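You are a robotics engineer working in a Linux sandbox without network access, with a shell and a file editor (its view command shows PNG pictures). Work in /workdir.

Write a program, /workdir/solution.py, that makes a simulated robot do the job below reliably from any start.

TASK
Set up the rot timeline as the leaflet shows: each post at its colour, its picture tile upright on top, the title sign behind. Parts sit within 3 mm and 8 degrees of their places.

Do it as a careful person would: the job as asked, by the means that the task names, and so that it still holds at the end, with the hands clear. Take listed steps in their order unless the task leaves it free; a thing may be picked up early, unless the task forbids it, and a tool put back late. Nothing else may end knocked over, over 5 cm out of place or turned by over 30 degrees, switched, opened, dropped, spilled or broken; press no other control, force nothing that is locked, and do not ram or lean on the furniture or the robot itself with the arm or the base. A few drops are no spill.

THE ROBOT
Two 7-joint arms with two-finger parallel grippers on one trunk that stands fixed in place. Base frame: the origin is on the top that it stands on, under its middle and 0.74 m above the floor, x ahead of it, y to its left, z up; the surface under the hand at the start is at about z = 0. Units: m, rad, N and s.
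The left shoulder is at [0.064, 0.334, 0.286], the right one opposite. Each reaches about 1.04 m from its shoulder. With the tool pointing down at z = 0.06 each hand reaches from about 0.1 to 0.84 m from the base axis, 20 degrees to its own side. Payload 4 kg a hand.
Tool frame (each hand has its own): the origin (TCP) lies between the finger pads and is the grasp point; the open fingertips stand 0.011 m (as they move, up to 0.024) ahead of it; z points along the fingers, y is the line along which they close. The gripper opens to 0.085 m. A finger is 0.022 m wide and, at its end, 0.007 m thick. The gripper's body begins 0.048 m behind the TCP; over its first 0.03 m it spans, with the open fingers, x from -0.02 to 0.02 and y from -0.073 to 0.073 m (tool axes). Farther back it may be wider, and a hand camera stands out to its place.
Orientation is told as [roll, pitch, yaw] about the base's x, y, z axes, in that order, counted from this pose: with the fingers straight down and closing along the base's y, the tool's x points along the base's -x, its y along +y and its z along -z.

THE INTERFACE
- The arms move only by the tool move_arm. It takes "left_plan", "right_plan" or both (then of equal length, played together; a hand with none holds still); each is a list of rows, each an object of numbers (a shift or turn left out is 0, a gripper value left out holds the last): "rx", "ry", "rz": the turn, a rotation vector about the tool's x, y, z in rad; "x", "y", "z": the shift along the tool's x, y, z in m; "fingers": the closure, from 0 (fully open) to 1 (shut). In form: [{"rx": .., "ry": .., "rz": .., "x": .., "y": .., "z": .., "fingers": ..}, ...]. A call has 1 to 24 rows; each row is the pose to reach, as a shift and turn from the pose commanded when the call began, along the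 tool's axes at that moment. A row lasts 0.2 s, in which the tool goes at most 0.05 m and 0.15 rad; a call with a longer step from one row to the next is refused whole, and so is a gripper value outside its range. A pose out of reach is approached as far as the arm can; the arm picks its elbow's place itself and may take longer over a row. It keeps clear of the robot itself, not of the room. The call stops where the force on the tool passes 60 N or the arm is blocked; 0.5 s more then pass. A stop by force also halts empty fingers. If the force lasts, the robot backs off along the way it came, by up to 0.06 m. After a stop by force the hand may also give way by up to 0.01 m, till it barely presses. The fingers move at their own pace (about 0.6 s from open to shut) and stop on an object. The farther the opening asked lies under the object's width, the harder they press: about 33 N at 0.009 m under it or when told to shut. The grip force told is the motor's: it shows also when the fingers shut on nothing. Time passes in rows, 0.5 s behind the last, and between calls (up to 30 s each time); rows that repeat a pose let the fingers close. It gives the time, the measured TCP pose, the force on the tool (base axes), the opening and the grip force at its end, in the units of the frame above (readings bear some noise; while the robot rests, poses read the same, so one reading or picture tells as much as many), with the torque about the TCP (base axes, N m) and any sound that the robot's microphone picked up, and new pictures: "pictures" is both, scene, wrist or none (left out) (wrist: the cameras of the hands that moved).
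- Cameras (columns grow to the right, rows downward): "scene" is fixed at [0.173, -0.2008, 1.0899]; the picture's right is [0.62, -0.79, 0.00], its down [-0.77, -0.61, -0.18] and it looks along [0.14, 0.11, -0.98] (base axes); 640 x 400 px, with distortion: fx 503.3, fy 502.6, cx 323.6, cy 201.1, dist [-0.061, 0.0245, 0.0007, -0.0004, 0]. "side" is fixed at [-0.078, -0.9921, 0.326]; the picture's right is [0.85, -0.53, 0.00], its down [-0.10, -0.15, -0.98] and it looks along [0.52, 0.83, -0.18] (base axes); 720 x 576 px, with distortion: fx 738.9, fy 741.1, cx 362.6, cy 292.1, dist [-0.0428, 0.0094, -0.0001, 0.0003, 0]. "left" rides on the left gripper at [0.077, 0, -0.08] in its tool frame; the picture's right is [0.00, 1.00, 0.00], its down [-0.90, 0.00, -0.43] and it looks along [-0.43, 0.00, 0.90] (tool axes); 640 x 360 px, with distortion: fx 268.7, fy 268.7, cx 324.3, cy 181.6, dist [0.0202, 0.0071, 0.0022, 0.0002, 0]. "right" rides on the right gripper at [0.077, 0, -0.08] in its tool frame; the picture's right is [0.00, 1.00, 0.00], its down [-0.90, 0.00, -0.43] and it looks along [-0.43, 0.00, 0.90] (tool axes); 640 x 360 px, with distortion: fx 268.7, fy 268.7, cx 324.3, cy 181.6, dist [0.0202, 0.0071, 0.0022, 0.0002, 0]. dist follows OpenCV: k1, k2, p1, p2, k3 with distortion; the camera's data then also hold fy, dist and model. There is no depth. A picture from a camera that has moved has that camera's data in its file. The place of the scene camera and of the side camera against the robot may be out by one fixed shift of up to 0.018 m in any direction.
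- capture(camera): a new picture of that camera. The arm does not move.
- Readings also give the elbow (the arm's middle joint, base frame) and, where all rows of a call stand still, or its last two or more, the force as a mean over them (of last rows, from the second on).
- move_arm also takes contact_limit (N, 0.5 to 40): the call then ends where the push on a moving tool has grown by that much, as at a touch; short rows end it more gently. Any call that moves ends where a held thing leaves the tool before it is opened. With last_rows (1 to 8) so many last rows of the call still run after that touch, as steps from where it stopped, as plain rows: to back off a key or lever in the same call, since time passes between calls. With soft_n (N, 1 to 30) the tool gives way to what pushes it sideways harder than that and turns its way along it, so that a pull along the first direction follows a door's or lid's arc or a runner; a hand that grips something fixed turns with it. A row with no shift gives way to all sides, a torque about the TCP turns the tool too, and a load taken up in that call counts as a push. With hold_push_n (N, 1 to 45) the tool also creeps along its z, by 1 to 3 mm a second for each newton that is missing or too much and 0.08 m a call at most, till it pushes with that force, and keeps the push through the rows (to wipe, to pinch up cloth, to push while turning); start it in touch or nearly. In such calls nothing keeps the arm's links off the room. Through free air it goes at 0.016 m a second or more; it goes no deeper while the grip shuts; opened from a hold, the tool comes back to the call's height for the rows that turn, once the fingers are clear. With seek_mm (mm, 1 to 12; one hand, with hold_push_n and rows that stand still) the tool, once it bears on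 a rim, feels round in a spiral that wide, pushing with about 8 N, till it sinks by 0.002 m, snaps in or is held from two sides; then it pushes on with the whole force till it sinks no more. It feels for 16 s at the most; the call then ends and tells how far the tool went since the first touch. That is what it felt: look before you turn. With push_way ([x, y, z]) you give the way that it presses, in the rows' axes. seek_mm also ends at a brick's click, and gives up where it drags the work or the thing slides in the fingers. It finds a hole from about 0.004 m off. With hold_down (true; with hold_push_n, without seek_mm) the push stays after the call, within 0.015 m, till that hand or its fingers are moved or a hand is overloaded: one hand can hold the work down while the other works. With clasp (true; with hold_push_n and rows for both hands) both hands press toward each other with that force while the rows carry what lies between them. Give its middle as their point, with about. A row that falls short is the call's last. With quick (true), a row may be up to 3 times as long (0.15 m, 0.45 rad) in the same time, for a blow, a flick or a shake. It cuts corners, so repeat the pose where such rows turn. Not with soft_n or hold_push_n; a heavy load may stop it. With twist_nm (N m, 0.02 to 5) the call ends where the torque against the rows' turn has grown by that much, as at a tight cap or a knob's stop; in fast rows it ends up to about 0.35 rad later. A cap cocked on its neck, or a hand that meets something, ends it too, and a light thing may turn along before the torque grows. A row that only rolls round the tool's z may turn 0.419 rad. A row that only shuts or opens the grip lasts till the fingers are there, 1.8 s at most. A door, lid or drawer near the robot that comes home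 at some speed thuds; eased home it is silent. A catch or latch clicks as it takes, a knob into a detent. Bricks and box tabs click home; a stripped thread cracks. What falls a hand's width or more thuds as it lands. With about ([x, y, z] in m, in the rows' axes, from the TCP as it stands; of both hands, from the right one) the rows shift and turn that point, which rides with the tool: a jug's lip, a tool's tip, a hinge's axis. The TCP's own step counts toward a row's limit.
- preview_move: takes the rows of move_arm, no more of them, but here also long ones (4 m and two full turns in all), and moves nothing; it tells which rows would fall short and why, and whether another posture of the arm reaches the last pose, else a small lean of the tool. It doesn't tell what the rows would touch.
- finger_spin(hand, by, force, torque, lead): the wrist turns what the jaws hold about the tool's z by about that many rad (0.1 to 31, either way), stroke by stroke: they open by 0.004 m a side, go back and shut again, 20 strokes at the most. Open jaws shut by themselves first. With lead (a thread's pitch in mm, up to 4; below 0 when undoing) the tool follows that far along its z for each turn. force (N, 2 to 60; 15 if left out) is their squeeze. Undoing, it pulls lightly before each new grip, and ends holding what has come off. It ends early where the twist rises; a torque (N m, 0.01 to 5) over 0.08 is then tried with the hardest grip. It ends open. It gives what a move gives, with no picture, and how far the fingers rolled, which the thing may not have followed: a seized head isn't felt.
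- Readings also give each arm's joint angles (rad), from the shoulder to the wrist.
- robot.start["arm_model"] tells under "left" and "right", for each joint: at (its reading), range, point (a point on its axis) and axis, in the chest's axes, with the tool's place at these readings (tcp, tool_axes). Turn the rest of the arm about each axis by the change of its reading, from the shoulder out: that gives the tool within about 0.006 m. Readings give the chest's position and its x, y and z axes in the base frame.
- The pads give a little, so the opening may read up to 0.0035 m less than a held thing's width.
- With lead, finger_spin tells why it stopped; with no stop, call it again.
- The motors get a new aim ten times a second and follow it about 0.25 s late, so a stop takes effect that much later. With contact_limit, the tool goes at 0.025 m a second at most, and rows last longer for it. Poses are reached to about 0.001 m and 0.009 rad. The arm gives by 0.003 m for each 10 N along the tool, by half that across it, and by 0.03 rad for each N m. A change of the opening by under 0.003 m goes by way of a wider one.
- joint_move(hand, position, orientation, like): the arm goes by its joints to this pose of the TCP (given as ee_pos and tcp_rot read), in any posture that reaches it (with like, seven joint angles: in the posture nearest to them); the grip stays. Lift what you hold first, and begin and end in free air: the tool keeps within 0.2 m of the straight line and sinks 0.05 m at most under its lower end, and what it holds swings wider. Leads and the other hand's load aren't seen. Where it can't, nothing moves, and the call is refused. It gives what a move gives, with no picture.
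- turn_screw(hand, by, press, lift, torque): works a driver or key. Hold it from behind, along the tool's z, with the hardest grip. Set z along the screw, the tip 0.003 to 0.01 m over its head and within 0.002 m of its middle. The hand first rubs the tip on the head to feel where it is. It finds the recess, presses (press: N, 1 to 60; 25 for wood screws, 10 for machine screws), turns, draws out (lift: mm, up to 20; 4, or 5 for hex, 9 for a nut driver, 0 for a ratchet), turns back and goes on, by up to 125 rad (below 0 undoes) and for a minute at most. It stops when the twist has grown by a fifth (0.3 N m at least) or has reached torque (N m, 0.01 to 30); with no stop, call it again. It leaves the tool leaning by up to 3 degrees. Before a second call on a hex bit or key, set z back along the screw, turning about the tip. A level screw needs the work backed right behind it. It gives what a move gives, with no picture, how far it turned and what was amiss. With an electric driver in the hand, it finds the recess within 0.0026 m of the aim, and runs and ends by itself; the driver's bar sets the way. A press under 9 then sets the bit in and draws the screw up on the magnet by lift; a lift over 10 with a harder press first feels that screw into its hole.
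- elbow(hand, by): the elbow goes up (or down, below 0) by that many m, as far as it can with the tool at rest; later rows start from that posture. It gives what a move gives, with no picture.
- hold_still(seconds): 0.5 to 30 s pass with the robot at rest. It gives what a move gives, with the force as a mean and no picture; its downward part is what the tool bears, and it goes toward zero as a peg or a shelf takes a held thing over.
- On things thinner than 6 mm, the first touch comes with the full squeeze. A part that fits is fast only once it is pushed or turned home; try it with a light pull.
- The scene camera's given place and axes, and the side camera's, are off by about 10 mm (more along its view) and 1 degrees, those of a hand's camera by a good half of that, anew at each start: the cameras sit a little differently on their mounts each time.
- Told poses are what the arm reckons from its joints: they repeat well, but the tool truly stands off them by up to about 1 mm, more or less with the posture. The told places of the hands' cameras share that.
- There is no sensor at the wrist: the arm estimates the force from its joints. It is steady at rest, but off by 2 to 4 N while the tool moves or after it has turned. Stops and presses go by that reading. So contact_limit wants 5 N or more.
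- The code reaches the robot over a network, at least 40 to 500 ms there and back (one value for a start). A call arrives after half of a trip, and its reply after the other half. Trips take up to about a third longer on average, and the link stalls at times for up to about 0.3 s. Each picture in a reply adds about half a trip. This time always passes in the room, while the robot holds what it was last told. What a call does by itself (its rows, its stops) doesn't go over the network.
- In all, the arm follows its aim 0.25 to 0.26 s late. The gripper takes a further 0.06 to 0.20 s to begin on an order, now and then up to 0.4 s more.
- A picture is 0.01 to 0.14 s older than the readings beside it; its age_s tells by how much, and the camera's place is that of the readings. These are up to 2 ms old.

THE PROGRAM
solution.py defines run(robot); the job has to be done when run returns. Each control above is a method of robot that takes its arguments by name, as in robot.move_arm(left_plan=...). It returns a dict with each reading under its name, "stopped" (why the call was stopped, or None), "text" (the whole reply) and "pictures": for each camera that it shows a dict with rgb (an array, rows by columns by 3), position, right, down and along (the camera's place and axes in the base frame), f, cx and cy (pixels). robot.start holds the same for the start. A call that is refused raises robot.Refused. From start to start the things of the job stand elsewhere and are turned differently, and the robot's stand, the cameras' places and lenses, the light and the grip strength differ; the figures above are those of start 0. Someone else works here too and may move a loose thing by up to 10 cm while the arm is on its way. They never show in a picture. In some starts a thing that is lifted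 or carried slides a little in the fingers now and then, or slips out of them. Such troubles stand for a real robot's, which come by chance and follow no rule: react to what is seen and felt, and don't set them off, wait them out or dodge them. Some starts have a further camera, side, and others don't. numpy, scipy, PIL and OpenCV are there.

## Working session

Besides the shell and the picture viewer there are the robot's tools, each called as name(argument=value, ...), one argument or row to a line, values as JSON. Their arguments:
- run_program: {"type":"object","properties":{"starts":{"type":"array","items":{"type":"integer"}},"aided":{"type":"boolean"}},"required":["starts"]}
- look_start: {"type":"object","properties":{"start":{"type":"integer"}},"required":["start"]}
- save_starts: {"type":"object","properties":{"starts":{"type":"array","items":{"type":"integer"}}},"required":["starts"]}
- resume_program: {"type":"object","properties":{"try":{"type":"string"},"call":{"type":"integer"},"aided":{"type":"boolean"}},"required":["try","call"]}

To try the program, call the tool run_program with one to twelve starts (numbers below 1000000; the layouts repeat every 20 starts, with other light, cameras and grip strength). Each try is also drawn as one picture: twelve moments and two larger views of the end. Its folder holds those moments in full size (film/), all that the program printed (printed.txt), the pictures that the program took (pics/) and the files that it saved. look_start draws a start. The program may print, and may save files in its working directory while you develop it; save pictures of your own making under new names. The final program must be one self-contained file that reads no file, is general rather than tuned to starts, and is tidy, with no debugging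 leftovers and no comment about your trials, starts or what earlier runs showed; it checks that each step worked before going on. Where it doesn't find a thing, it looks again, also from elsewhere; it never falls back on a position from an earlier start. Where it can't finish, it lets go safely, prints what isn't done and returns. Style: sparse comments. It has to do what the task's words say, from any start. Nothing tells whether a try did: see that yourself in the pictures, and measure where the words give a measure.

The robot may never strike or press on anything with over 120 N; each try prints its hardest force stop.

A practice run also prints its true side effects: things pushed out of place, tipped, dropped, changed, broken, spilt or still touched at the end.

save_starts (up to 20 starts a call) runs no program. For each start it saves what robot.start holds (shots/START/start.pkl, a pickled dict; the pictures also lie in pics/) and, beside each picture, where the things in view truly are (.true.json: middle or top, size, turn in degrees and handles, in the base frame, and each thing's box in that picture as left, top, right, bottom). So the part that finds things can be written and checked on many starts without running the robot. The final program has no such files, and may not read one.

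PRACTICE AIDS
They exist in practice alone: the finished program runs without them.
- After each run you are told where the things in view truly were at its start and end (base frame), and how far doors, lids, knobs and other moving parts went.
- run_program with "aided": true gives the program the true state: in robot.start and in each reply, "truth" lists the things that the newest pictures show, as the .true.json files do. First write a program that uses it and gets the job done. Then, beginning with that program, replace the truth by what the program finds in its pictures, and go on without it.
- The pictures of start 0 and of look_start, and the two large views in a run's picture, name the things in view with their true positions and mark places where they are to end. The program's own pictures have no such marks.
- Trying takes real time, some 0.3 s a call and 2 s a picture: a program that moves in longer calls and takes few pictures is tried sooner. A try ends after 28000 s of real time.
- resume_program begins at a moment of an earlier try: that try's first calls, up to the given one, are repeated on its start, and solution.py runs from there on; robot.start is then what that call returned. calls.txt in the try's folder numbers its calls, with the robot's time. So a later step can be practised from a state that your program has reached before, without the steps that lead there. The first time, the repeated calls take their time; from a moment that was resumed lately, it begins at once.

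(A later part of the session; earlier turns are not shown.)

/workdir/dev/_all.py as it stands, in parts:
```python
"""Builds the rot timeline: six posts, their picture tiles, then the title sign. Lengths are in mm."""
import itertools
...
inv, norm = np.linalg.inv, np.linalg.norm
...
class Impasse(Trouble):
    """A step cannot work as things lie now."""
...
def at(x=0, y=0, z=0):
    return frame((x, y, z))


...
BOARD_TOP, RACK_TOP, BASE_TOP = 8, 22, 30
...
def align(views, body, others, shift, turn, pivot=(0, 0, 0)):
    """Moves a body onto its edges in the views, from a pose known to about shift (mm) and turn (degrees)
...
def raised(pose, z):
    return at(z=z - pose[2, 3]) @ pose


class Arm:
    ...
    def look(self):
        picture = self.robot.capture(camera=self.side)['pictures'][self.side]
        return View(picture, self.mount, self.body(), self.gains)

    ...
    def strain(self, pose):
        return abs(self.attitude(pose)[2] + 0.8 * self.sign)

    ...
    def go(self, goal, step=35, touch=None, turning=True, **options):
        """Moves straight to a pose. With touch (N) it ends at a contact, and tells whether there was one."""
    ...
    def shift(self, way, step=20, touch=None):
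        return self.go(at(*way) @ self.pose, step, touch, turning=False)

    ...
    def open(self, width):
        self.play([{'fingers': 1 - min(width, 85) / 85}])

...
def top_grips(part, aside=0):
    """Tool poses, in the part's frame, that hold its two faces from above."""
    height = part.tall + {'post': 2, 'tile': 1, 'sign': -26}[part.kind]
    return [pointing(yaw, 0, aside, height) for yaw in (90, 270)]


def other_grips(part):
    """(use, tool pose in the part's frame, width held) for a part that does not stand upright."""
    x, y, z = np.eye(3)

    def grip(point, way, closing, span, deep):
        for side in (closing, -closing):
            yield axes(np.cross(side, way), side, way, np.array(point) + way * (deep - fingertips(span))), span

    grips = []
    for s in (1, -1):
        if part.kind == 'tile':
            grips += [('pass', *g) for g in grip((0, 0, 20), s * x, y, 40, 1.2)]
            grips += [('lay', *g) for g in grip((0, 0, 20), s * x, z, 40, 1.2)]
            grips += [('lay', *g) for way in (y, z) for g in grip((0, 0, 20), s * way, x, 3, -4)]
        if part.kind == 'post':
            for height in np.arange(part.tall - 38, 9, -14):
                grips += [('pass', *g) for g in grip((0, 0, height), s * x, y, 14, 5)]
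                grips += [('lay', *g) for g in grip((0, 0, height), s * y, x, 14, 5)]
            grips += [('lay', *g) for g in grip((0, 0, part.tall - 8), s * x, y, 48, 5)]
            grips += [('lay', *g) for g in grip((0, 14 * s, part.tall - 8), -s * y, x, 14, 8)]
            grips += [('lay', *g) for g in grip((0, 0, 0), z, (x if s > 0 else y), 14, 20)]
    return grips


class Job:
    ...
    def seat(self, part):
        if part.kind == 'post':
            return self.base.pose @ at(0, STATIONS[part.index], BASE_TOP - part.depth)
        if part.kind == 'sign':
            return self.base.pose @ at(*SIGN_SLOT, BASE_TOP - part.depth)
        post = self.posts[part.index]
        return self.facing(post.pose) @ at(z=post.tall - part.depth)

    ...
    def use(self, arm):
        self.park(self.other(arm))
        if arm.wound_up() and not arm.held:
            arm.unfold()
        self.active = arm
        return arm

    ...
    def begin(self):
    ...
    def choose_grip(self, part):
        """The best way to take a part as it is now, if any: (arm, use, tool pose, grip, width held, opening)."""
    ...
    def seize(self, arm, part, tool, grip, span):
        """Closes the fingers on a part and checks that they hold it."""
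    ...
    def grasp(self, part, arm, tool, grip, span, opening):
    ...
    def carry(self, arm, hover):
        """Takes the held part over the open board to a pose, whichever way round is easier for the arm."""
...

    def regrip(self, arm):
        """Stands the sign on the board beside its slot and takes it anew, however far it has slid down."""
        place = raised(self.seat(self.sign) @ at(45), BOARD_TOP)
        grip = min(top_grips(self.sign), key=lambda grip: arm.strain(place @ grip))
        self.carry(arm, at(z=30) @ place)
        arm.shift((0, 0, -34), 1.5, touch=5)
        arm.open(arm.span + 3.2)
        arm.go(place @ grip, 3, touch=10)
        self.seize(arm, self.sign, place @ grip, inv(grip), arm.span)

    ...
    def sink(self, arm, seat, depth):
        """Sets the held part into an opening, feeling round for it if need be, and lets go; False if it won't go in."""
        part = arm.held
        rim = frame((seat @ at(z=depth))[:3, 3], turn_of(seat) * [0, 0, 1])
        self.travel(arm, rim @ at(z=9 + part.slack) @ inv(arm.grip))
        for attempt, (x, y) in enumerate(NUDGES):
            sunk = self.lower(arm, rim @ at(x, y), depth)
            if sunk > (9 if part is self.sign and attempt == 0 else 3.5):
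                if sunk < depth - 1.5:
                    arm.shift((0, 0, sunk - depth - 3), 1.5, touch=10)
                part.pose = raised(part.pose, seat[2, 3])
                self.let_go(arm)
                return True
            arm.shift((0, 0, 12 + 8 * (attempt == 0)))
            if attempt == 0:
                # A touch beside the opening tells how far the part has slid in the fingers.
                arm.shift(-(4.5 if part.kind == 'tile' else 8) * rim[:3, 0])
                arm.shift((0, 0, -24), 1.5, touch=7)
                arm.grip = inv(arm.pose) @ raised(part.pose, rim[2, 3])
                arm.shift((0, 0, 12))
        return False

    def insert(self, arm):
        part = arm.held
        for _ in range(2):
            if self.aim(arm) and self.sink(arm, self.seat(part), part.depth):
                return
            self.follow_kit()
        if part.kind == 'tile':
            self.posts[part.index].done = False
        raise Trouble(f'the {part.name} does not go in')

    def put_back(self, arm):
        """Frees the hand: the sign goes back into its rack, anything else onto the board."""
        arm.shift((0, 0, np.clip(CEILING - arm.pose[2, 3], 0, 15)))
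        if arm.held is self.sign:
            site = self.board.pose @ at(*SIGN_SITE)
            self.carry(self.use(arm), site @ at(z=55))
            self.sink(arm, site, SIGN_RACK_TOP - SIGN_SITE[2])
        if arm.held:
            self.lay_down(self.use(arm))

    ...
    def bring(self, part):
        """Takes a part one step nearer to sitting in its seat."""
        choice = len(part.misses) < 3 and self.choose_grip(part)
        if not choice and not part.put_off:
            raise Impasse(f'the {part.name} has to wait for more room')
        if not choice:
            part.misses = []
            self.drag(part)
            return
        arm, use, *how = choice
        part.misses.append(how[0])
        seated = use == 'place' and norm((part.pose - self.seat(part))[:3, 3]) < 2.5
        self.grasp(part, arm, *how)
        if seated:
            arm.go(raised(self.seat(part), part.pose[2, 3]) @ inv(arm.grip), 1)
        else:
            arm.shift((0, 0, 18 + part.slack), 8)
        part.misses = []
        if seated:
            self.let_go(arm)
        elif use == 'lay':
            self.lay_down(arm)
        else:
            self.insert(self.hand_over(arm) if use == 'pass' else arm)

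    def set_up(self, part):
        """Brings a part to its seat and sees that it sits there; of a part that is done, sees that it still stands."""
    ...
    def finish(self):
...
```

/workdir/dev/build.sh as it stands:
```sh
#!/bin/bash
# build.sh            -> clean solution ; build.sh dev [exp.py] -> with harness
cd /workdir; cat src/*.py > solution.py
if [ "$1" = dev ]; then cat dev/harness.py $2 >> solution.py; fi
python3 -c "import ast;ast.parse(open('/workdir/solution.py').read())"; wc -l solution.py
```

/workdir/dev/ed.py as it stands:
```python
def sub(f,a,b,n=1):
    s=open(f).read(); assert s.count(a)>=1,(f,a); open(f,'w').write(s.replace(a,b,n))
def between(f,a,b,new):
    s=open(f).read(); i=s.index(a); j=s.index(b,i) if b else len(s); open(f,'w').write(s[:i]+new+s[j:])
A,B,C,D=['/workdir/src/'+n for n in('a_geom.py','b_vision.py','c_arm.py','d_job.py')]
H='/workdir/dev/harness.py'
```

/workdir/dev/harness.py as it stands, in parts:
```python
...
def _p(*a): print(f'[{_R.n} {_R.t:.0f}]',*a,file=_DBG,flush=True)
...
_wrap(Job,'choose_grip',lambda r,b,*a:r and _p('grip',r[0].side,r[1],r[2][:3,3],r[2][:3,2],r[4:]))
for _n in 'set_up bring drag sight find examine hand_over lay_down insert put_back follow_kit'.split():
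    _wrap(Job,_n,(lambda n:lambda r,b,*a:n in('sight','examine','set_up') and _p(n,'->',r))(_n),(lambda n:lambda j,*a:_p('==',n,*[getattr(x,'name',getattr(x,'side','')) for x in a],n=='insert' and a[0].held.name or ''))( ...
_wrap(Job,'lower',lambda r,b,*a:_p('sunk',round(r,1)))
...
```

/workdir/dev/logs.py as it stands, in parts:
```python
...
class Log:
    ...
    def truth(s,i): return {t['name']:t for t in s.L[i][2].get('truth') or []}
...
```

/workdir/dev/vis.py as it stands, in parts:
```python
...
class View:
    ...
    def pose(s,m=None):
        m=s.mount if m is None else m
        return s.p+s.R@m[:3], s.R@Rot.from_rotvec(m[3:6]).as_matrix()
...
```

View /workdir/pics/a.png

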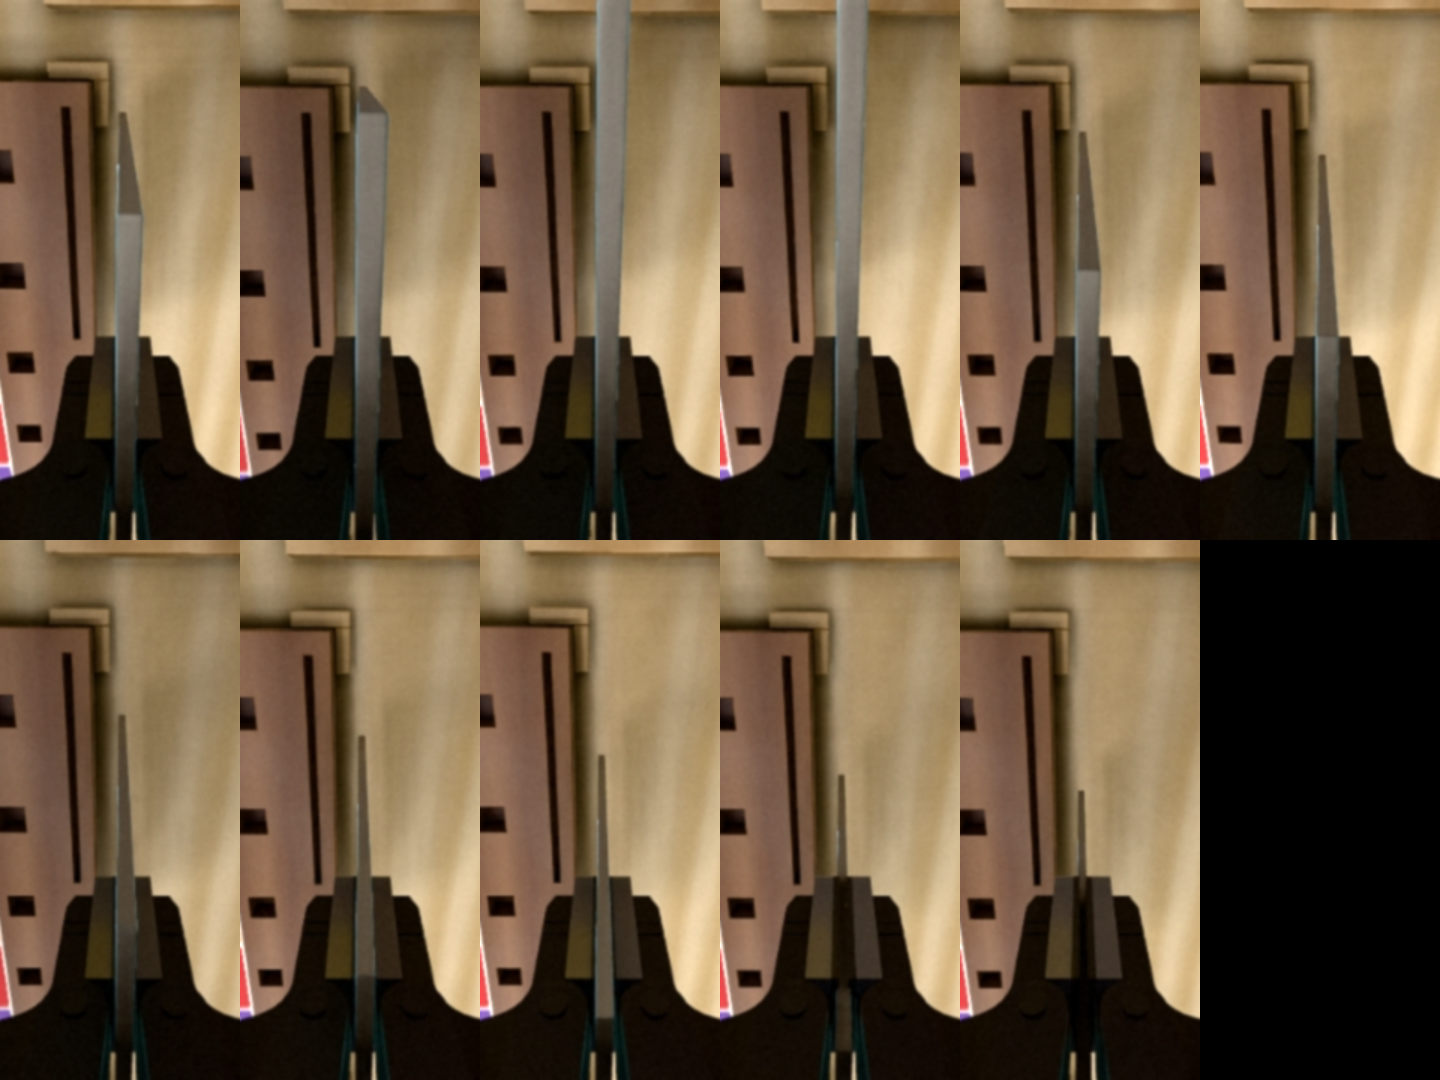

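```bash
cd /workdir/dev && python3 - <<'E'
from ed import *
between(D,"    def regrip(self, arm):","        if part.kind == 'tile':\n            holder","""    def gauge(self, arm, sideways=False):
        \"\"\"Measures how the held part has slid in the fingers, down or else sideways; returns the picture.\"\"\"
        part, view, fits = arm.held, arm.look(), []
        play = (3, 1) if sideways else {'post': (0.4, 4), 'tile': (0.4, 0.3), 'sign': (1.5, 6)}[part.kind]
        for slide in range(0, 25 + 24 * sideways, 12) if part is self.sign else [0]:
            part.pose = arm.pose @ (at(x=-slide) if sideways else at(z=slide)) @ arm.grip
            share = align([view], part, [], (0.5, *play), (0.25, 0.3, 0.2), (0, 0, part.tall - 10))
            fits.append((share - slide / 400, part.pose))
        part.pose = max(fits, key=lambda fit: fit[0])[1]
        arm.grip = inv(arm.pose) @ part.pose
        return view

    def stand_sign(self, arm, anew):
        \"\"\"Sets the sign's foot on the board beside its slot, and takes it anew there if it has slid.\"\"\"
        sign = self.sign
        self.carry(arm, raised(self.seat(sign) @ at(45), max(sign.pose[2, 3], BASE_TOP + 8)))
        arm.shift((0, 0, -20 - sign.pose[2, 3]), 1.5, touch=5)
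        arm.grip = inv(arm.pose) @ raised(sign.pose, BOARD_TOP)
        grip = min(top_grips(sign), key=lambda grip: arm.strain(sign.pose @ grip))
        tool = raised(arm.pose, BOARD_TOP + grip[2, 3])
        if anew or arm.pose[2, 3] > tool[2, 3] + 3:
            arm.open(arm.span + 3.2)
            arm.go(tool, 3, touch=10)
            self.seize(arm, sign, tool, inv(grip), arm.span)
            self.gauge(arm, sideways=True)
        arm.shift((0, 0, 31))

    def aim(self, arm):
        \"\"\"Brings the held part near its seat and measures both there; False if the seat is not seen.\"\"\"
        part = arm.held
        self.carry(arm, self.seat(part) @ (at(24, 0, part.depth + 9) if part is self.sign else at(z=part.depth + 26)))
        view = self.gauge(arm)
""")
sub(D,"""            if sunk > (9 if part is self.sign and attempt == 0 else 3.5):""","""            if sunk > (9 if part is self.sign else 3.5):""")
sub(D,"""            arm.shift((0, 0, 12 + 8 * (attempt == 0)))
""","""            slid = part is self.sign and abs(sunk) > 3.5
            arm.shift((0, 0, 20 if slid or attempt == 0 else 12))
            if slid:
                break
""")
sub(D,"""        for _ in range(2):
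            if self.aim(arm) and""","""        for attempt in range(4 if part is self.sign else 2):
            if part is self.sign:
                self.stand_sign(arm, anew=attempt > 0)
            if self.aim(arm) and""")
sub(D,"""            arm.shift((0, 0, 18 + part.slack), 8)
        part.misses = []""","""            arm.shift((0, 0, 26), 8)
            if part is self.sign:
                self.gauge(arm)
        part.misses = []""")
sub(D,"self.carry(self.use(arm), site @ at(z=55))","self.carry(self.use(arm), site @ at(z=40))")
sub(D,"""        if not choice and not part.put_off:
            raise Impasse(f'the {part.name} has to wait for more room')
""","""        if not choice and (part is self.sign or not part.put_off):
            raise Impasse(f'no grip on the {part.name} is free')
""")
sub(H,"'set_up bring drag","'stand_sign set_up bring drag")
E
cat > exp_slide.py <<'E'
# the sign alone, with a forced slide at another point each time
_SL={}
_play2=Arm.play
def _slide_play(arm,rows,**o):
    f=sys._getframe(1); names=[]
    while f: names.append(f.f_code.co_name); f=f.f_back
    if arm.held and _SL and 'x' in rows[0] and all(n in names for n in _SL['in']) and not any(n in names for n in _SL.get('not',())):
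        _SL['skip']-=1
        if _SL['skip']<0:
            k=_SL['row']; n=_SL.get('n',2); _p('FORCED',dict(_SL),len(rows)); _SL.clear()
            if k<0:
                r=_play2(arm,rows,**o); _play2(arm,[{'fingers':1-6.4/85}]); _play2(arm,[{'fingers':1}]); return r
            if k==0:
                _play2(arm,[{'fingers':1-6.4/85}]); _play2(arm,[{'fingers':1}]); return _play2(arm,rows,**o)
            return _play2(arm,[dict(r,fingers=1-6.4/85 if k<=i<k+n else 1) for i,r in enumerate(rows)],**o)
    return _play2(arm,rows,**o)
Arm.play=_slide_play
def experiment(robot):
    job=Job(robot); job.begin(); s=job.sign
    plans=[{'in':['bring'],'not':['grasp','insert'],'skip':0,'row':-1},
           {'in':['stand_sign','carry'],'skip':0,'row':1,'n':1},
           {'in':['stand_sign','carry'],'skip':1,'row':2,'n':1},
           {'in':['stand_sign','carry'],'skip':0,'row':2,'n':2},
           {'in':['aim','carry'],'skip':0,'row':-1},
           {'in':['sink','travel'],'skip':0,'row':0},
           {'in':['sink','lower'],'skip':0,'row':0},
           {}]
    for k,plan in enumerate(plans):
        _SL.clear(); _SL.update(plan); s.done=False; s.failures=0
        job.set_up(s)
        t=robot.truth['title sign']; _p('RESULT',k,s.done,np.array(t['centre'])*1000-job.seat(s)[:3,3],t['tilt']); print(k,s.done,(np.array(t['centre'])*1000-job.seat(s)[:3,3]).round(1),t['tilt'])
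        if not s.done or k==len(plans)-1: break
        _SL.clear(); arm,use,*how=job.choose_grip(s); job.grasp(s,arm,*how); arm.shift((0,0,26),8); job.put_back(arm); s.done=False
    job.finish()
E
cd .. && dev/build.sh dev dev/exp_slide.py
```

```text
1487 solution.py
```

run_program(
  starts=[202,11,4],
  aided=true,
)

```text
start 202: the program ran to its end; ended at 103 s after 62 calls; force stops 0; side effects: timeline sign is still touched; picture: runs/024_start202/film.png
truly, at the start (base frame, m): green post middle [0.335, 0.385, 0.035], turned -90.0 degrees; apple core tile middle [0.415, -0.205, 0.034], turned -90.0 degrees; yellow post middle [0.335, 0.325, 0.042], turned -90.0 degrees; carton tile middle [0.335, -0.145, 0.034], turned -90.0 degrees; orange post middle [0.335, 0.445, 0.049], turned -90.0 degrees; shirt tile middle [0.415, -0.265, 0.034], turned -90.0 degrees; red post middle [0.415, 0.325, 0.056], turned -90.0 degrees; tin can tile middle [0.335, -0.205, 0.034], turned -90.0 degrees; purple post middle [0.415, 0.445, 0.063], turned -90.0 degrees; bottle tile middle [0.415, -0.145, 0.034], turned -90.0 degrees; blue post middle [0.415, 0.385, 0.07], turned -90.0 degrees; cracked cup tile middle [0.335, -0.265, 0.034], turned -90.0 degrees; title sign middle [0.487, -0.205, 0.08], turned -90.0 degrees; timeline leaflet middle [0.625, 0.09, 0.133], turned -90.0 degrees; timeline board middle [0.36, 0.09, 0.014], turned -90.0 degrees; timeline base middle [0.29, 0.09, 0.019], turned -90.0 degrees
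truly, at the end (base frame, m): green post middle [0.335, 0.385, 0.035], turned -90.0 degrees; apple core tile middle [0.415, -0.205, 0.034], turned -90.0 degrees; yellow post middle [0.335, 0.325, 0.042], turned -90.0 degrees; carton tile middle [0.335, -0.145, 0.034], turned -90.0 degrees; orange post middle [0.335, 0.445, 0.049], turned -90.0 degrees; shirt tile middle [0.415, -0.265, 0.034], turned -90.0 degrees; red post middle [0.415, 0.325, 0.056], turned -90.0 degrees; tin can tile middle [0.335, -0.205, 0.034], turned -90.0 degrees; purple post middle [0.415, 0.445, 0.063], turned -90.0 degrees; bottle tile middle [0.415, -0.145, 0.034], turned -90.0 degrees; blue post middle [0.415, 0.385, 0.07], turned -90.0 degrees; cracked cup tile middle [0.335, -0.265, 0.034], turned -90.0 degrees; title sign middle [0.487, -0.205, 0.08], turned -90.0 degrees; orange t-shirt middle [0.304, 0.657, 0.03], its own corners (two of the hem, then the upper outer ends) [[0.336, 0.668, 0.009], [0.31, 0.675, 0.001], [0.245, 0.743, 0.001], [0.331, 0.557, 0.002]], the middle of its top edge [0.26, 0.64, 0.002], 22% lying open; red napkin middle [0.334, -0.45, 0.012], its own corners [[0.366, -0.476, 0.001], [0.322, -0.524, 0.021], [0.282, -0.486, 0.012], [0.41, -0.369, 0.001]], 33% lying open; timeline leaflet middle [0.625, 0.09, 0.133], turned -90.0 degrees
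^^^^^^^^^^^^^^^^^^^^^^^^^^^^^^^^^^^^^^^^^^^^^
  File "solution.py", line 1403, in g
    b=before and before(*a,**k); r=f(*a,**k)
                                   ~^^^^^^^^
  File "solution.py", line 1258, in insert
    self.stand_sign(arm, anew=attempt > 0)
    ~~~~~~~~~~~~~~~^^^^^^^^^^^^^^^^^^^^^^^
  File "solution.py", line 1403, in g
    b=before and before(*a,**k); r=f(*a,**k)
                 ~~~~~~^^^^^^^^
TypeError: <lambda>.<locals>.<lambda>() got an unexpected keyword argument 'anew'

cpu 6 calls 62 time 102.3

start 11: the program ran to its end; ended at 116 s after 63 calls; force stops 0; side effects: timeline sign is still touched; picture: runs/024_start11/film.png
truly, at the start (base frame, m): green post middle [0.285, 0.185, 0.035], turned -90.0 degrees; apple core tile middle [0.365, -0.405, 0.034], turned -90.0 degrees; yellow post middle [0.285, 0.125, 0.042], turned -90.0 degrees; carton tile middle [0.285, -0.345, 0.034], turned -90.0 degrees; orange post middle [0.285, 0.245, 0.049], turned -90.0 degrees; shirt tile middle [0.365, -0.465, 0.034], turned -90.0 degrees; red post middle [0.365, 0.125, 0.056], turned -90.0 degrees; tin can tile middle [0.285, -0.405, 0.034], turned -90.0 degrees; purple post middle [0.365, 0.245, 0.063], turned -90.0 degrees; bottle tile middle [0.365, -0.345, 0.034], turned -90.0 degrees; blue post middle [0.365, 0.185, 0.07], turned -90.0 degrees; cracked cup tile middle [0.285, -0.465, 0.034], turned -90.0 degrees; title sign middle [0.437, -0.405, 0.08], turned -90.0 degrees; timeline leaflet middle [0.575, -0.1, 0.133], turned -89.0 degrees; red napkin middle [0.284, -0.65, 0.012], its own corners [[0.315, -0.677, 0.001], [0.271, -0.724, 0.021], [0.232, -0.686, 0.012], [0.359, -0.57, 0.001]], 33% lying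 open; timeline board middle [0.31, -0.11, 0.014], turned -90.0 degrees
truly, at the end (base frame, m): green post middle [0.285, 0.185, 0.035], turned -90.0 degrees; apple core tile middle [0.365, -0.405, 0.034], turned -90.0 degrees; yellow post middle [0.285, 0.125, 0.042], turned -90.0 degrees; carton tile middle [0.285, -0.345, 0.034], turned -90.0 degrees; orange post middle [0.285, 0.245, 0.049], turned -90.0 degrees; shirt tile middle [0.365, -0.465, 0.034], turned -90.0 degrees; red post middle [0.365, 0.125, 0.056], turned -90.0 degrees; tin can tile middle [0.285, -0.405, 0.034], turned -90.0 degrees; purple post middle [0.365, 0.245, 0.063], turned -90.0 degrees; bottle tile middle [0.365, -0.345, 0.034], turned -90.0 degrees; blue post middle [0.365, 0.185, 0.07], turned -90.0 degrees; cracked cup tile middle [0.285, -0.465, 0.034], turned -90.0 degrees; title sign middle [0.436, -0.405, 0.08], turned -90.0 degrees; orange t-shirt middle [0.254, 0.457, 0.03], its own corners (two of the hem, then the upper outer ends) [[0.286, 0.468, 0.009], [0.26, 0.475, 0.001], [0.196, 0.543, 0.001], [0.281, 0.357, 0.002]], the middle of its top edge [0.21, 0.44, 0.002], 22% lying open; red napkin middle [0.284, -0.65, 0.012], its own corners [[0.315, -0.677, 0.001], [0.271, -0.724, 0.021], [0.232, -0.686, 0.012], [0.359, -0.57, 0.001]], 33% lying open; timeline leaflet middle [0.575, -0.1, 0.133], turned -89.0 degrees
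^^^^^^^^^^^^^^^^^^^^^^^^^^^^^^^^^^^^^^^^^^^^^
  File "solution.py", line 1403, in g
    b=before and before(*a,**k); r=f(*a,**k)
                                   ~^^^^^^^^
  File "solution.py", line 1258, in insert
    self.stand_sign(arm, anew=attempt > 0)
    ~~~~~~~~~~~~~~~^^^^^^^^^^^^^^^^^^^^^^^
  File "solution.py", line 1403, in g
    b=before and before(*a,**k); r=f(*a,**k)
                 ~~~~~~^^^^^^^^
TypeError: <lambda>.<locals>.<lambda>() got an unexpected keyword argument 'anew'

cpu 6 calls 63 time 116.1

start 4: the program ran to its end; ended at 107 s after 63 calls; force stops 0; side effects: timeline sign is still touched; picture: runs/024_start4/film.png
truly, at the start (base frame, m): green post middle [0.335, 0.285, 0.035], turned -90.0 degrees; apple core tile middle [0.415, -0.305, 0.034], turned -90.0 degrees; yellow post middle [0.335, 0.225, 0.042], turned -90.0 degrees; carton tile middle [0.335, -0.245, 0.034], turned -90.0 degrees; orange post middle [0.335, 0.345, 0.049], turned -90.0 degrees; shirt tile middle [0.415, -0.365, 0.034], turned -90.0 degrees; red post middle [0.415, 0.225, 0.056], turned -90.0 degrees; tin can tile middle [0.335, -0.305, 0.034], turned -90.0 degrees; purple post middle [0.415, 0.345, 0.063], turned -90.0 degrees; bottle tile middle [0.415, -0.245, 0.034], turned -90.0 degrees; blue post middle [0.415, 0.285, 0.07], turned -90.0 degrees; cracked cup tile middle [0.335, -0.365, 0.034], turned -90.0 degrees; title sign middle [0.487, -0.305, 0.08], turned -90.0 degrees; timeline board middle [0.36, -0.01, 0.014], turned -90.0 degrees; timeline leaflet middle [0.629, -0.051, 0.133], turned -90.0 degrees; timeline base middle [0.29, -0.01, 0.019], turned -90.0 degrees
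truly, at the end (base frame, m): green post middle [0.335, 0.285, 0.035], turned -90.0 degrees; apple core tile middle [0.415, -0.305, 0.034], turned -90.0 degrees; yellow post middle [0.335, 0.225, 0.042], turned -90.0 degrees; carton tile middle [0.335, -0.245, 0.034], turned -90.0 degrees; orange post middle [0.335, 0.345, 0.049], turned -90.0 degrees; shirt tile middle [0.415, -0.365, 0.034], turned -90.0 degrees; red post middle [0.415, 0.225, 0.056], turned -90.0 degrees; tin can tile middle [0.335, -0.305, 0.034], turned -90.0 degrees; purple post middle [0.415, 0.345, 0.063], turned -90.0 degrees; bottle tile middle [0.415, -0.245, 0.034], turned -90.0 degrees; blue post middle [0.415, 0.285, 0.07], turned -90.0 degrees; cracked cup tile middle [0.335, -0.365, 0.034], turned -90.0 degrees; title sign middle [0.487, -0.304, 0.08], turned -90.0 degrees; orange t-shirt middle [0.304, 0.557, 0.03], its own corners (two of the hem, then the upper outer ends) [[0.336, 0.568, 0.009], [0.31, 0.575, 0.001], [0.246, 0.643, 0.001], [0.331, 0.457, 0.002]], the middle of its top edge [0.26, 0.54, 0.002], 22% lying open; timeline leaflet middle [0.629, -0.051, 0.133], turned -90.0 degrees; red napkin middle [0.334, -0.55, 0.012], its own corners [[0.365, -0.577, 0.001], [0.321, -0.624, 0.021], [0.282, -0.586, 0.012], [0.409, -0.47, 0.001]], 33% lying open
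^^^^^^^^^^^^^^^^^^^^^^^^^^^^^^^^^^^^^^^^^^^^^
  File "solution.py", line 1403, in g
    b=before and before(*a,**k); r=f(*a,**k)
                                   ~^^^^^^^^
  File "solution.py", line 1258, in insert
    self.stand_sign(arm, anew=attempt > 0)
    ~~~~~~~~~~~~~~~^^^^^^^^^^^^^^^^^^^^^^^
  File "solution.py", line 1403, in g
    b=before and before(*a,**k); r=f(*a,**k)
                 ~~~~~~^^^^^^^^
TypeError: <lambda>.<locals>.<lambda>() got an unexpected keyword argument 'anew'

cpu 6 calls 63 time 106.2
```

```bash
cd /workdir/dev && python3 - <<'E'
from ed import *
sub(H,"(lambda n:lambda r,b,*a:n in(","(lambda n:lambda r,b,*a,**k:n in(")
sub(H,"(lambda n:lambda j,*a:_p('==',n","(lambda n:lambda j,*a,**k:_p('==',n")
E
cd .. && dev/build.sh dev dev/exp_slide.py; grep -A12 FORCED runs/024_start11/debug.txt | cut -c1-180
```

```text
1487 solution.py
[59 112] FORCED {'in': ['bring'], 'not': ['grasp', 'insert'], 'skip': -1, 'row': -1} 4
[62 116]       go r [ 436.5 -403.8  147.5] err [-0.3  0.  -0.4] [0. 0. 0.]  q [-0.7  0.5 -0.7  1.9  0.4  0.9  1.4] w 2.8
[63 116]    align title sign q 0.73 [-0.08  1.31 -3.03] [ 0.1  -0.11  0.12] true d=[ -0.14  -1.84 -22.52] yaw -90.0 tilt 0
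[63 116]    align title sign q 0.89 [ -0.07  -0.08 -13.92] [-0.38 -0.15 -0.01] true d=[-0.14 -0.06  0.38] yaw -90.0 tilt 0
[63 116]    align title sign q 0.89 [-0.02 -0.63 -4.04] [-0.25 -0.14 -0.01] true d=[-0.18  0.35  2.5 ] yaw -90.0 tilt 0
[63 116] == insert right title sign
```

run_program(
  starts=[202,11,4],
  aided=true,
)

```text
start 202: the program ran to its end; ended at 939 s after 550 calls; force stops 0; side effects: none; picture: runs/025_start202/film.png
truly, at the start (base frame, m): green post middle [0.335, 0.385, 0.035], turned -90.0 degrees; apple core tile middle [0.415, -0.205, 0.034], turned -90.0 degrees; yellow post middle [0.335, 0.325, 0.042], turned -90.0 degrees; carton tile middle [0.335, -0.145, 0.034], turned -90.0 degrees; orange post middle [0.335, 0.445, 0.049], turned -90.0 degrees; shirt tile middle [0.415, -0.265, 0.034], turned -90.0 degrees; red post middle [0.415, 0.325, 0.056], turned -90.0 degrees; tin can tile middle [0.335, -0.205, 0.034], turned -90.0 degrees; purple post middle [0.415, 0.445, 0.063], turned -90.0 degrees; bottle tile middle [0.415, -0.145, 0.034], turned -90.0 degrees; blue post middle [0.415, 0.385, 0.07], turned -90.0 degrees; cracked cup tile middle [0.335, -0.265, 0.034], turned -90.0 degrees; title sign middle [0.487, -0.205, 0.08], turned -90.0 degrees; timeline leaflet middle [0.625, 0.09, 0.133], turned -90.0 degrees; timeline board middle [0.36, 0.09, 0.014], turned -90.0 degrees; timeline base middle [0.29, 0.09, 0.019], turned -90.0 degrees
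truly, at the end (base frame, m): green post middle [0.335, 0.385, 0.035], turned -90.0 degrees; apple core tile middle [0.415, -0.205, 0.034], turned -90.0 degrees; yellow post middle [0.335, 0.325, 0.042], turned -90.0 degrees; carton tile middle [0.335, -0.145, 0.034], turned -90.0 degrees; orange post middle [0.335, 0.445, 0.049], turned -90.0 degrees; shirt tile middle [0.415, -0.265, 0.034], turned -90.0 degrees; red post middle [0.415, 0.325, 0.056], turned -90.0 degrees; tin can tile middle [0.335, -0.205, 0.034], turned -90.0 degrees; purple post middle [0.415, 0.445, 0.063], turned -90.0 degrees; bottle tile middle [0.415, -0.145, 0.034], turned -90.0 degrees; blue post middle [0.415, 0.385, 0.07], turned -90.0 degrees; cracked cup tile middle [0.335, -0.265, 0.034], turned -90.0 degrees; title sign middle [0.482, -0.185, 0.089], turned -89.0 degrees; orange t-shirt middle [0.304, 0.657, 0.03], its own corners (two of the hem, then the upper outer ends) [[0.336, 0.668, 0.009], [0.31, 0.675, 0.001], [0.245, 0.743, 0.001], [0.331, 0.557, 0.002]], the middle of its top edge [0.26, 0.64, 0.002], 22% lying open; red napkin middle [0.334, -0.45, 0.012], its own corners [[0.366, -0.476, 0.001], [0.322, -0.524, 0.021], [0.282, -0.486, 0.012], [0.41, -0.369, 0.001]], 33% lying open
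0 True [-1.6 -0.8 67.3] 1
the title sign slipped out
the title sign is not to be found
1 False [ 159.4 -380.8   72.3] 11
cpu 97 calls 550 time 939.1

start 11: the program ran to its end; ended at 782 s after 422 calls; force stops 0; side effects: none; picture: runs/025_start11/film.png
truly, at the start (base frame, m): green post middle [0.285, 0.185, 0.035], turned -90.0 degrees; apple core tile middle [0.365, -0.405, 0.034], turned -90.0 degrees; yellow post middle [0.285, 0.125, 0.042], turned -90.0 degrees; carton tile middle [0.285, -0.345, 0.034], turned -90.0 degrees; orange post middle [0.285, 0.245, 0.049], turned -90.0 degrees; shirt tile middle [0.365, -0.465, 0.034], turned -90.0 degrees; red post middle [0.365, 0.125, 0.056], turned -90.0 degrees; tin can tile middle [0.285, -0.405, 0.034], turned -90.0 degrees; purple post middle [0.365, 0.245, 0.063], turned -90.0 degrees; bottle tile middle [0.365, -0.345, 0.034], turned -90.0 degrees; blue post middle [0.365, 0.185, 0.07], turned -90.0 degrees; cracked cup tile middle [0.285, -0.465, 0.034], turned -90.0 degrees; title sign middle [0.437, -0.405, 0.08], turned -90.0 degrees; timeline leaflet middle [0.575, -0.1, 0.133], turned -89.0 degrees; red napkin middle [0.284, -0.65, 0.012], its own corners [[0.315, -0.677, 0.001], [0.271, -0.724, 0.021], [0.232, -0.686, 0.012], [0.359, -0.57, 0.001]], 33% lying open; timeline board middle [0.31, -0.11, 0.014], turned -90.0 degrees
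truly, at the end (base frame, m): green post middle [0.285, 0.185, 0.035], turned -90.0 degrees; apple core tile middle [0.365, -0.405, 0.034], turned -90.0 degrees; yellow post middle [0.285, 0.125, 0.042], turned -90.0 degrees; carton tile middle [0.285, -0.345, 0.034], turned -90.0 degrees; orange post middle [0.285, 0.245, 0.049], turned -90.0 degrees; shirt tile middle [0.365, -0.465, 0.034], turned -90.0 degrees; red post middle [0.365, 0.125, 0.056], turned -90.0 degrees; tin can tile middle [0.285, -0.405, 0.034], turned -90.0 degrees; purple post middle [0.365, 0.245, 0.063], turned -90.0 degrees; bottle tile middle [0.365, -0.345, 0.034], turned -90.0 degrees; blue post middle [0.365, 0.185, 0.07], turned -90.0 degrees; cracked cup tile middle [0.285, -0.465, 0.034], turned -90.0 degrees; title sign middle [0.432, -0.385, 0.089], turned -89.0 degrees; red napkin middle [0.284, -0.65, 0.012], its own corners [[0.315, -0.677, 0.001], [0.271, -0.724, 0.021], [0.232, -0.686, 0.012], [0.359, -0.57, 0.001]], 33% lying open; orange t-shirt middle [0.254, 0.457, 0.03], its own corners (two of the hem, then the upper outer ends) [[0.286, 0.468, 0.009], [0.26, 0.475, 0.001], [0.196, 0.543, 0.001], [0.281, 0.357, 0.002]], the middle of its top edge [0.21, 0.44, 0.002], 22% lying open
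0 True [-1.1  0.3 68.1] 1
the title sign slipped out
the title sign is not to be found
1 False [ 159.9 -379.7   73.1] 11
cpu 97 calls 422 time 781.4

start 4: the program ran to its end; ended at 163 s after 96 calls; force stops 0; side effects: none; picture: runs/025_start4/film.png
truly, at the start (base frame, m): green post middle [0.335, 0.285, 0.035], turned -90.0 degrees; apple core tile middle [0.415, -0.305, 0.034], turned -90.0 degrees; yellow post middle [0.335, 0.225, 0.042], turned -90.0 degrees; carton tile middle [0.335, -0.245, 0.034], turned -90.0 degrees; orange post middle [0.335, 0.345, 0.049], turned -90.0 degrees; shirt tile middle [0.415, -0.365, 0.034], turned -90.0 degrees; red post middle [0.415, 0.225, 0.056], turned -90.0 degrees; tin can tile middle [0.335, -0.305, 0.034], turned -90.0 degrees; purple post middle [0.415, 0.345, 0.063], turned -90.0 degrees; bottle tile middle [0.415, -0.245, 0.034], turned -90.0 degrees; blue post middle [0.415, 0.285, 0.07], turned -90.0 degrees; cracked cup tile middle [0.335, -0.365, 0.034], turned -90.0 degrees; title sign middle [0.487, -0.305, 0.08], turned -90.0 degrees; timeline board middle [0.36, -0.01, 0.014], turned -90.0 degrees; timeline leaflet middle [0.629, -0.051, 0.133], turned -90.0 degrees; timeline base middle [0.29, -0.01, 0.019], turned -90.0 degrees
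truly, at the end (base frame, m): green post middle [0.335, 0.285, 0.035], turned -90.0 degrees; apple core tile middle [0.415, -0.305, 0.034], turned -90.0 degrees; yellow post middle [0.335, 0.225, 0.042], turned -90.0 degrees; carton tile middle [0.335, -0.245, 0.034], turned -90.0 degrees; orange post middle [0.335, 0.345, 0.049], turned -90.0 degrees; shirt tile middle [0.415, -0.365, 0.034], turned -90.0 degrees; red post middle [0.415, 0.225, 0.056], turned -90.0 degrees; tin can tile middle [0.335, -0.305, 0.034], turned -90.0 degrees; purple post middle [0.415, 0.345, 0.063], turned -90.0 degrees; bottle tile middle [0.415, -0.245, 0.034], turned -90.0 degrees; blue post middle [0.415, 0.285, 0.07], turned -90.0 degrees; cracked cup tile middle [0.335, -0.365, 0.034], turned -90.0 degrees; title sign middle [0.465, -0.021, 0.01], turned -90.0 degrees; timeline leaflet middle [0.629, -0.051, 0.133], turned -90.0 degrees; orange t-shirt middle [0.304, 0.557, 0.03], its own corners (two of the hem, then the upper outer ends) [[0.336, 0.568, 0.009], [0.31, 0.575, 0.001], [0.246, 0.643, 0.001], [0.331, 0.457, 0.002]], the middle of its top edge [0.26, 0.54, 0.002], 22% lying open; timeline board middle [0.36, -0.01, 0.014], turned -90.0 degrees
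0 True [ 1.5  1.3 67.6] 1
y
    if not plan or 'x' not in rows[0] or o: return _play(arm,rows,**o)
                                                   ~~~~~^^^^^^^^^^^^^^
  File "solution.py", line 599, in play
    return self.read(self.robot.move_arm(**{self.side + '_plan': rows}, **options))['stopped']
           ~~~~~~~~~^^^^^^^^^^^^^^^^^^^^^^^^^^^^^^^^^^^^^^^^^^^^^^^^^^^^^^^^^^^^^^^
  File "solution.py", line 547, in read
    raise Trouble(f'the {part.name} slipped out')
<run_path>.Trouble: the title sign slipped out

cpu 8 calls 96 time 163.3
```

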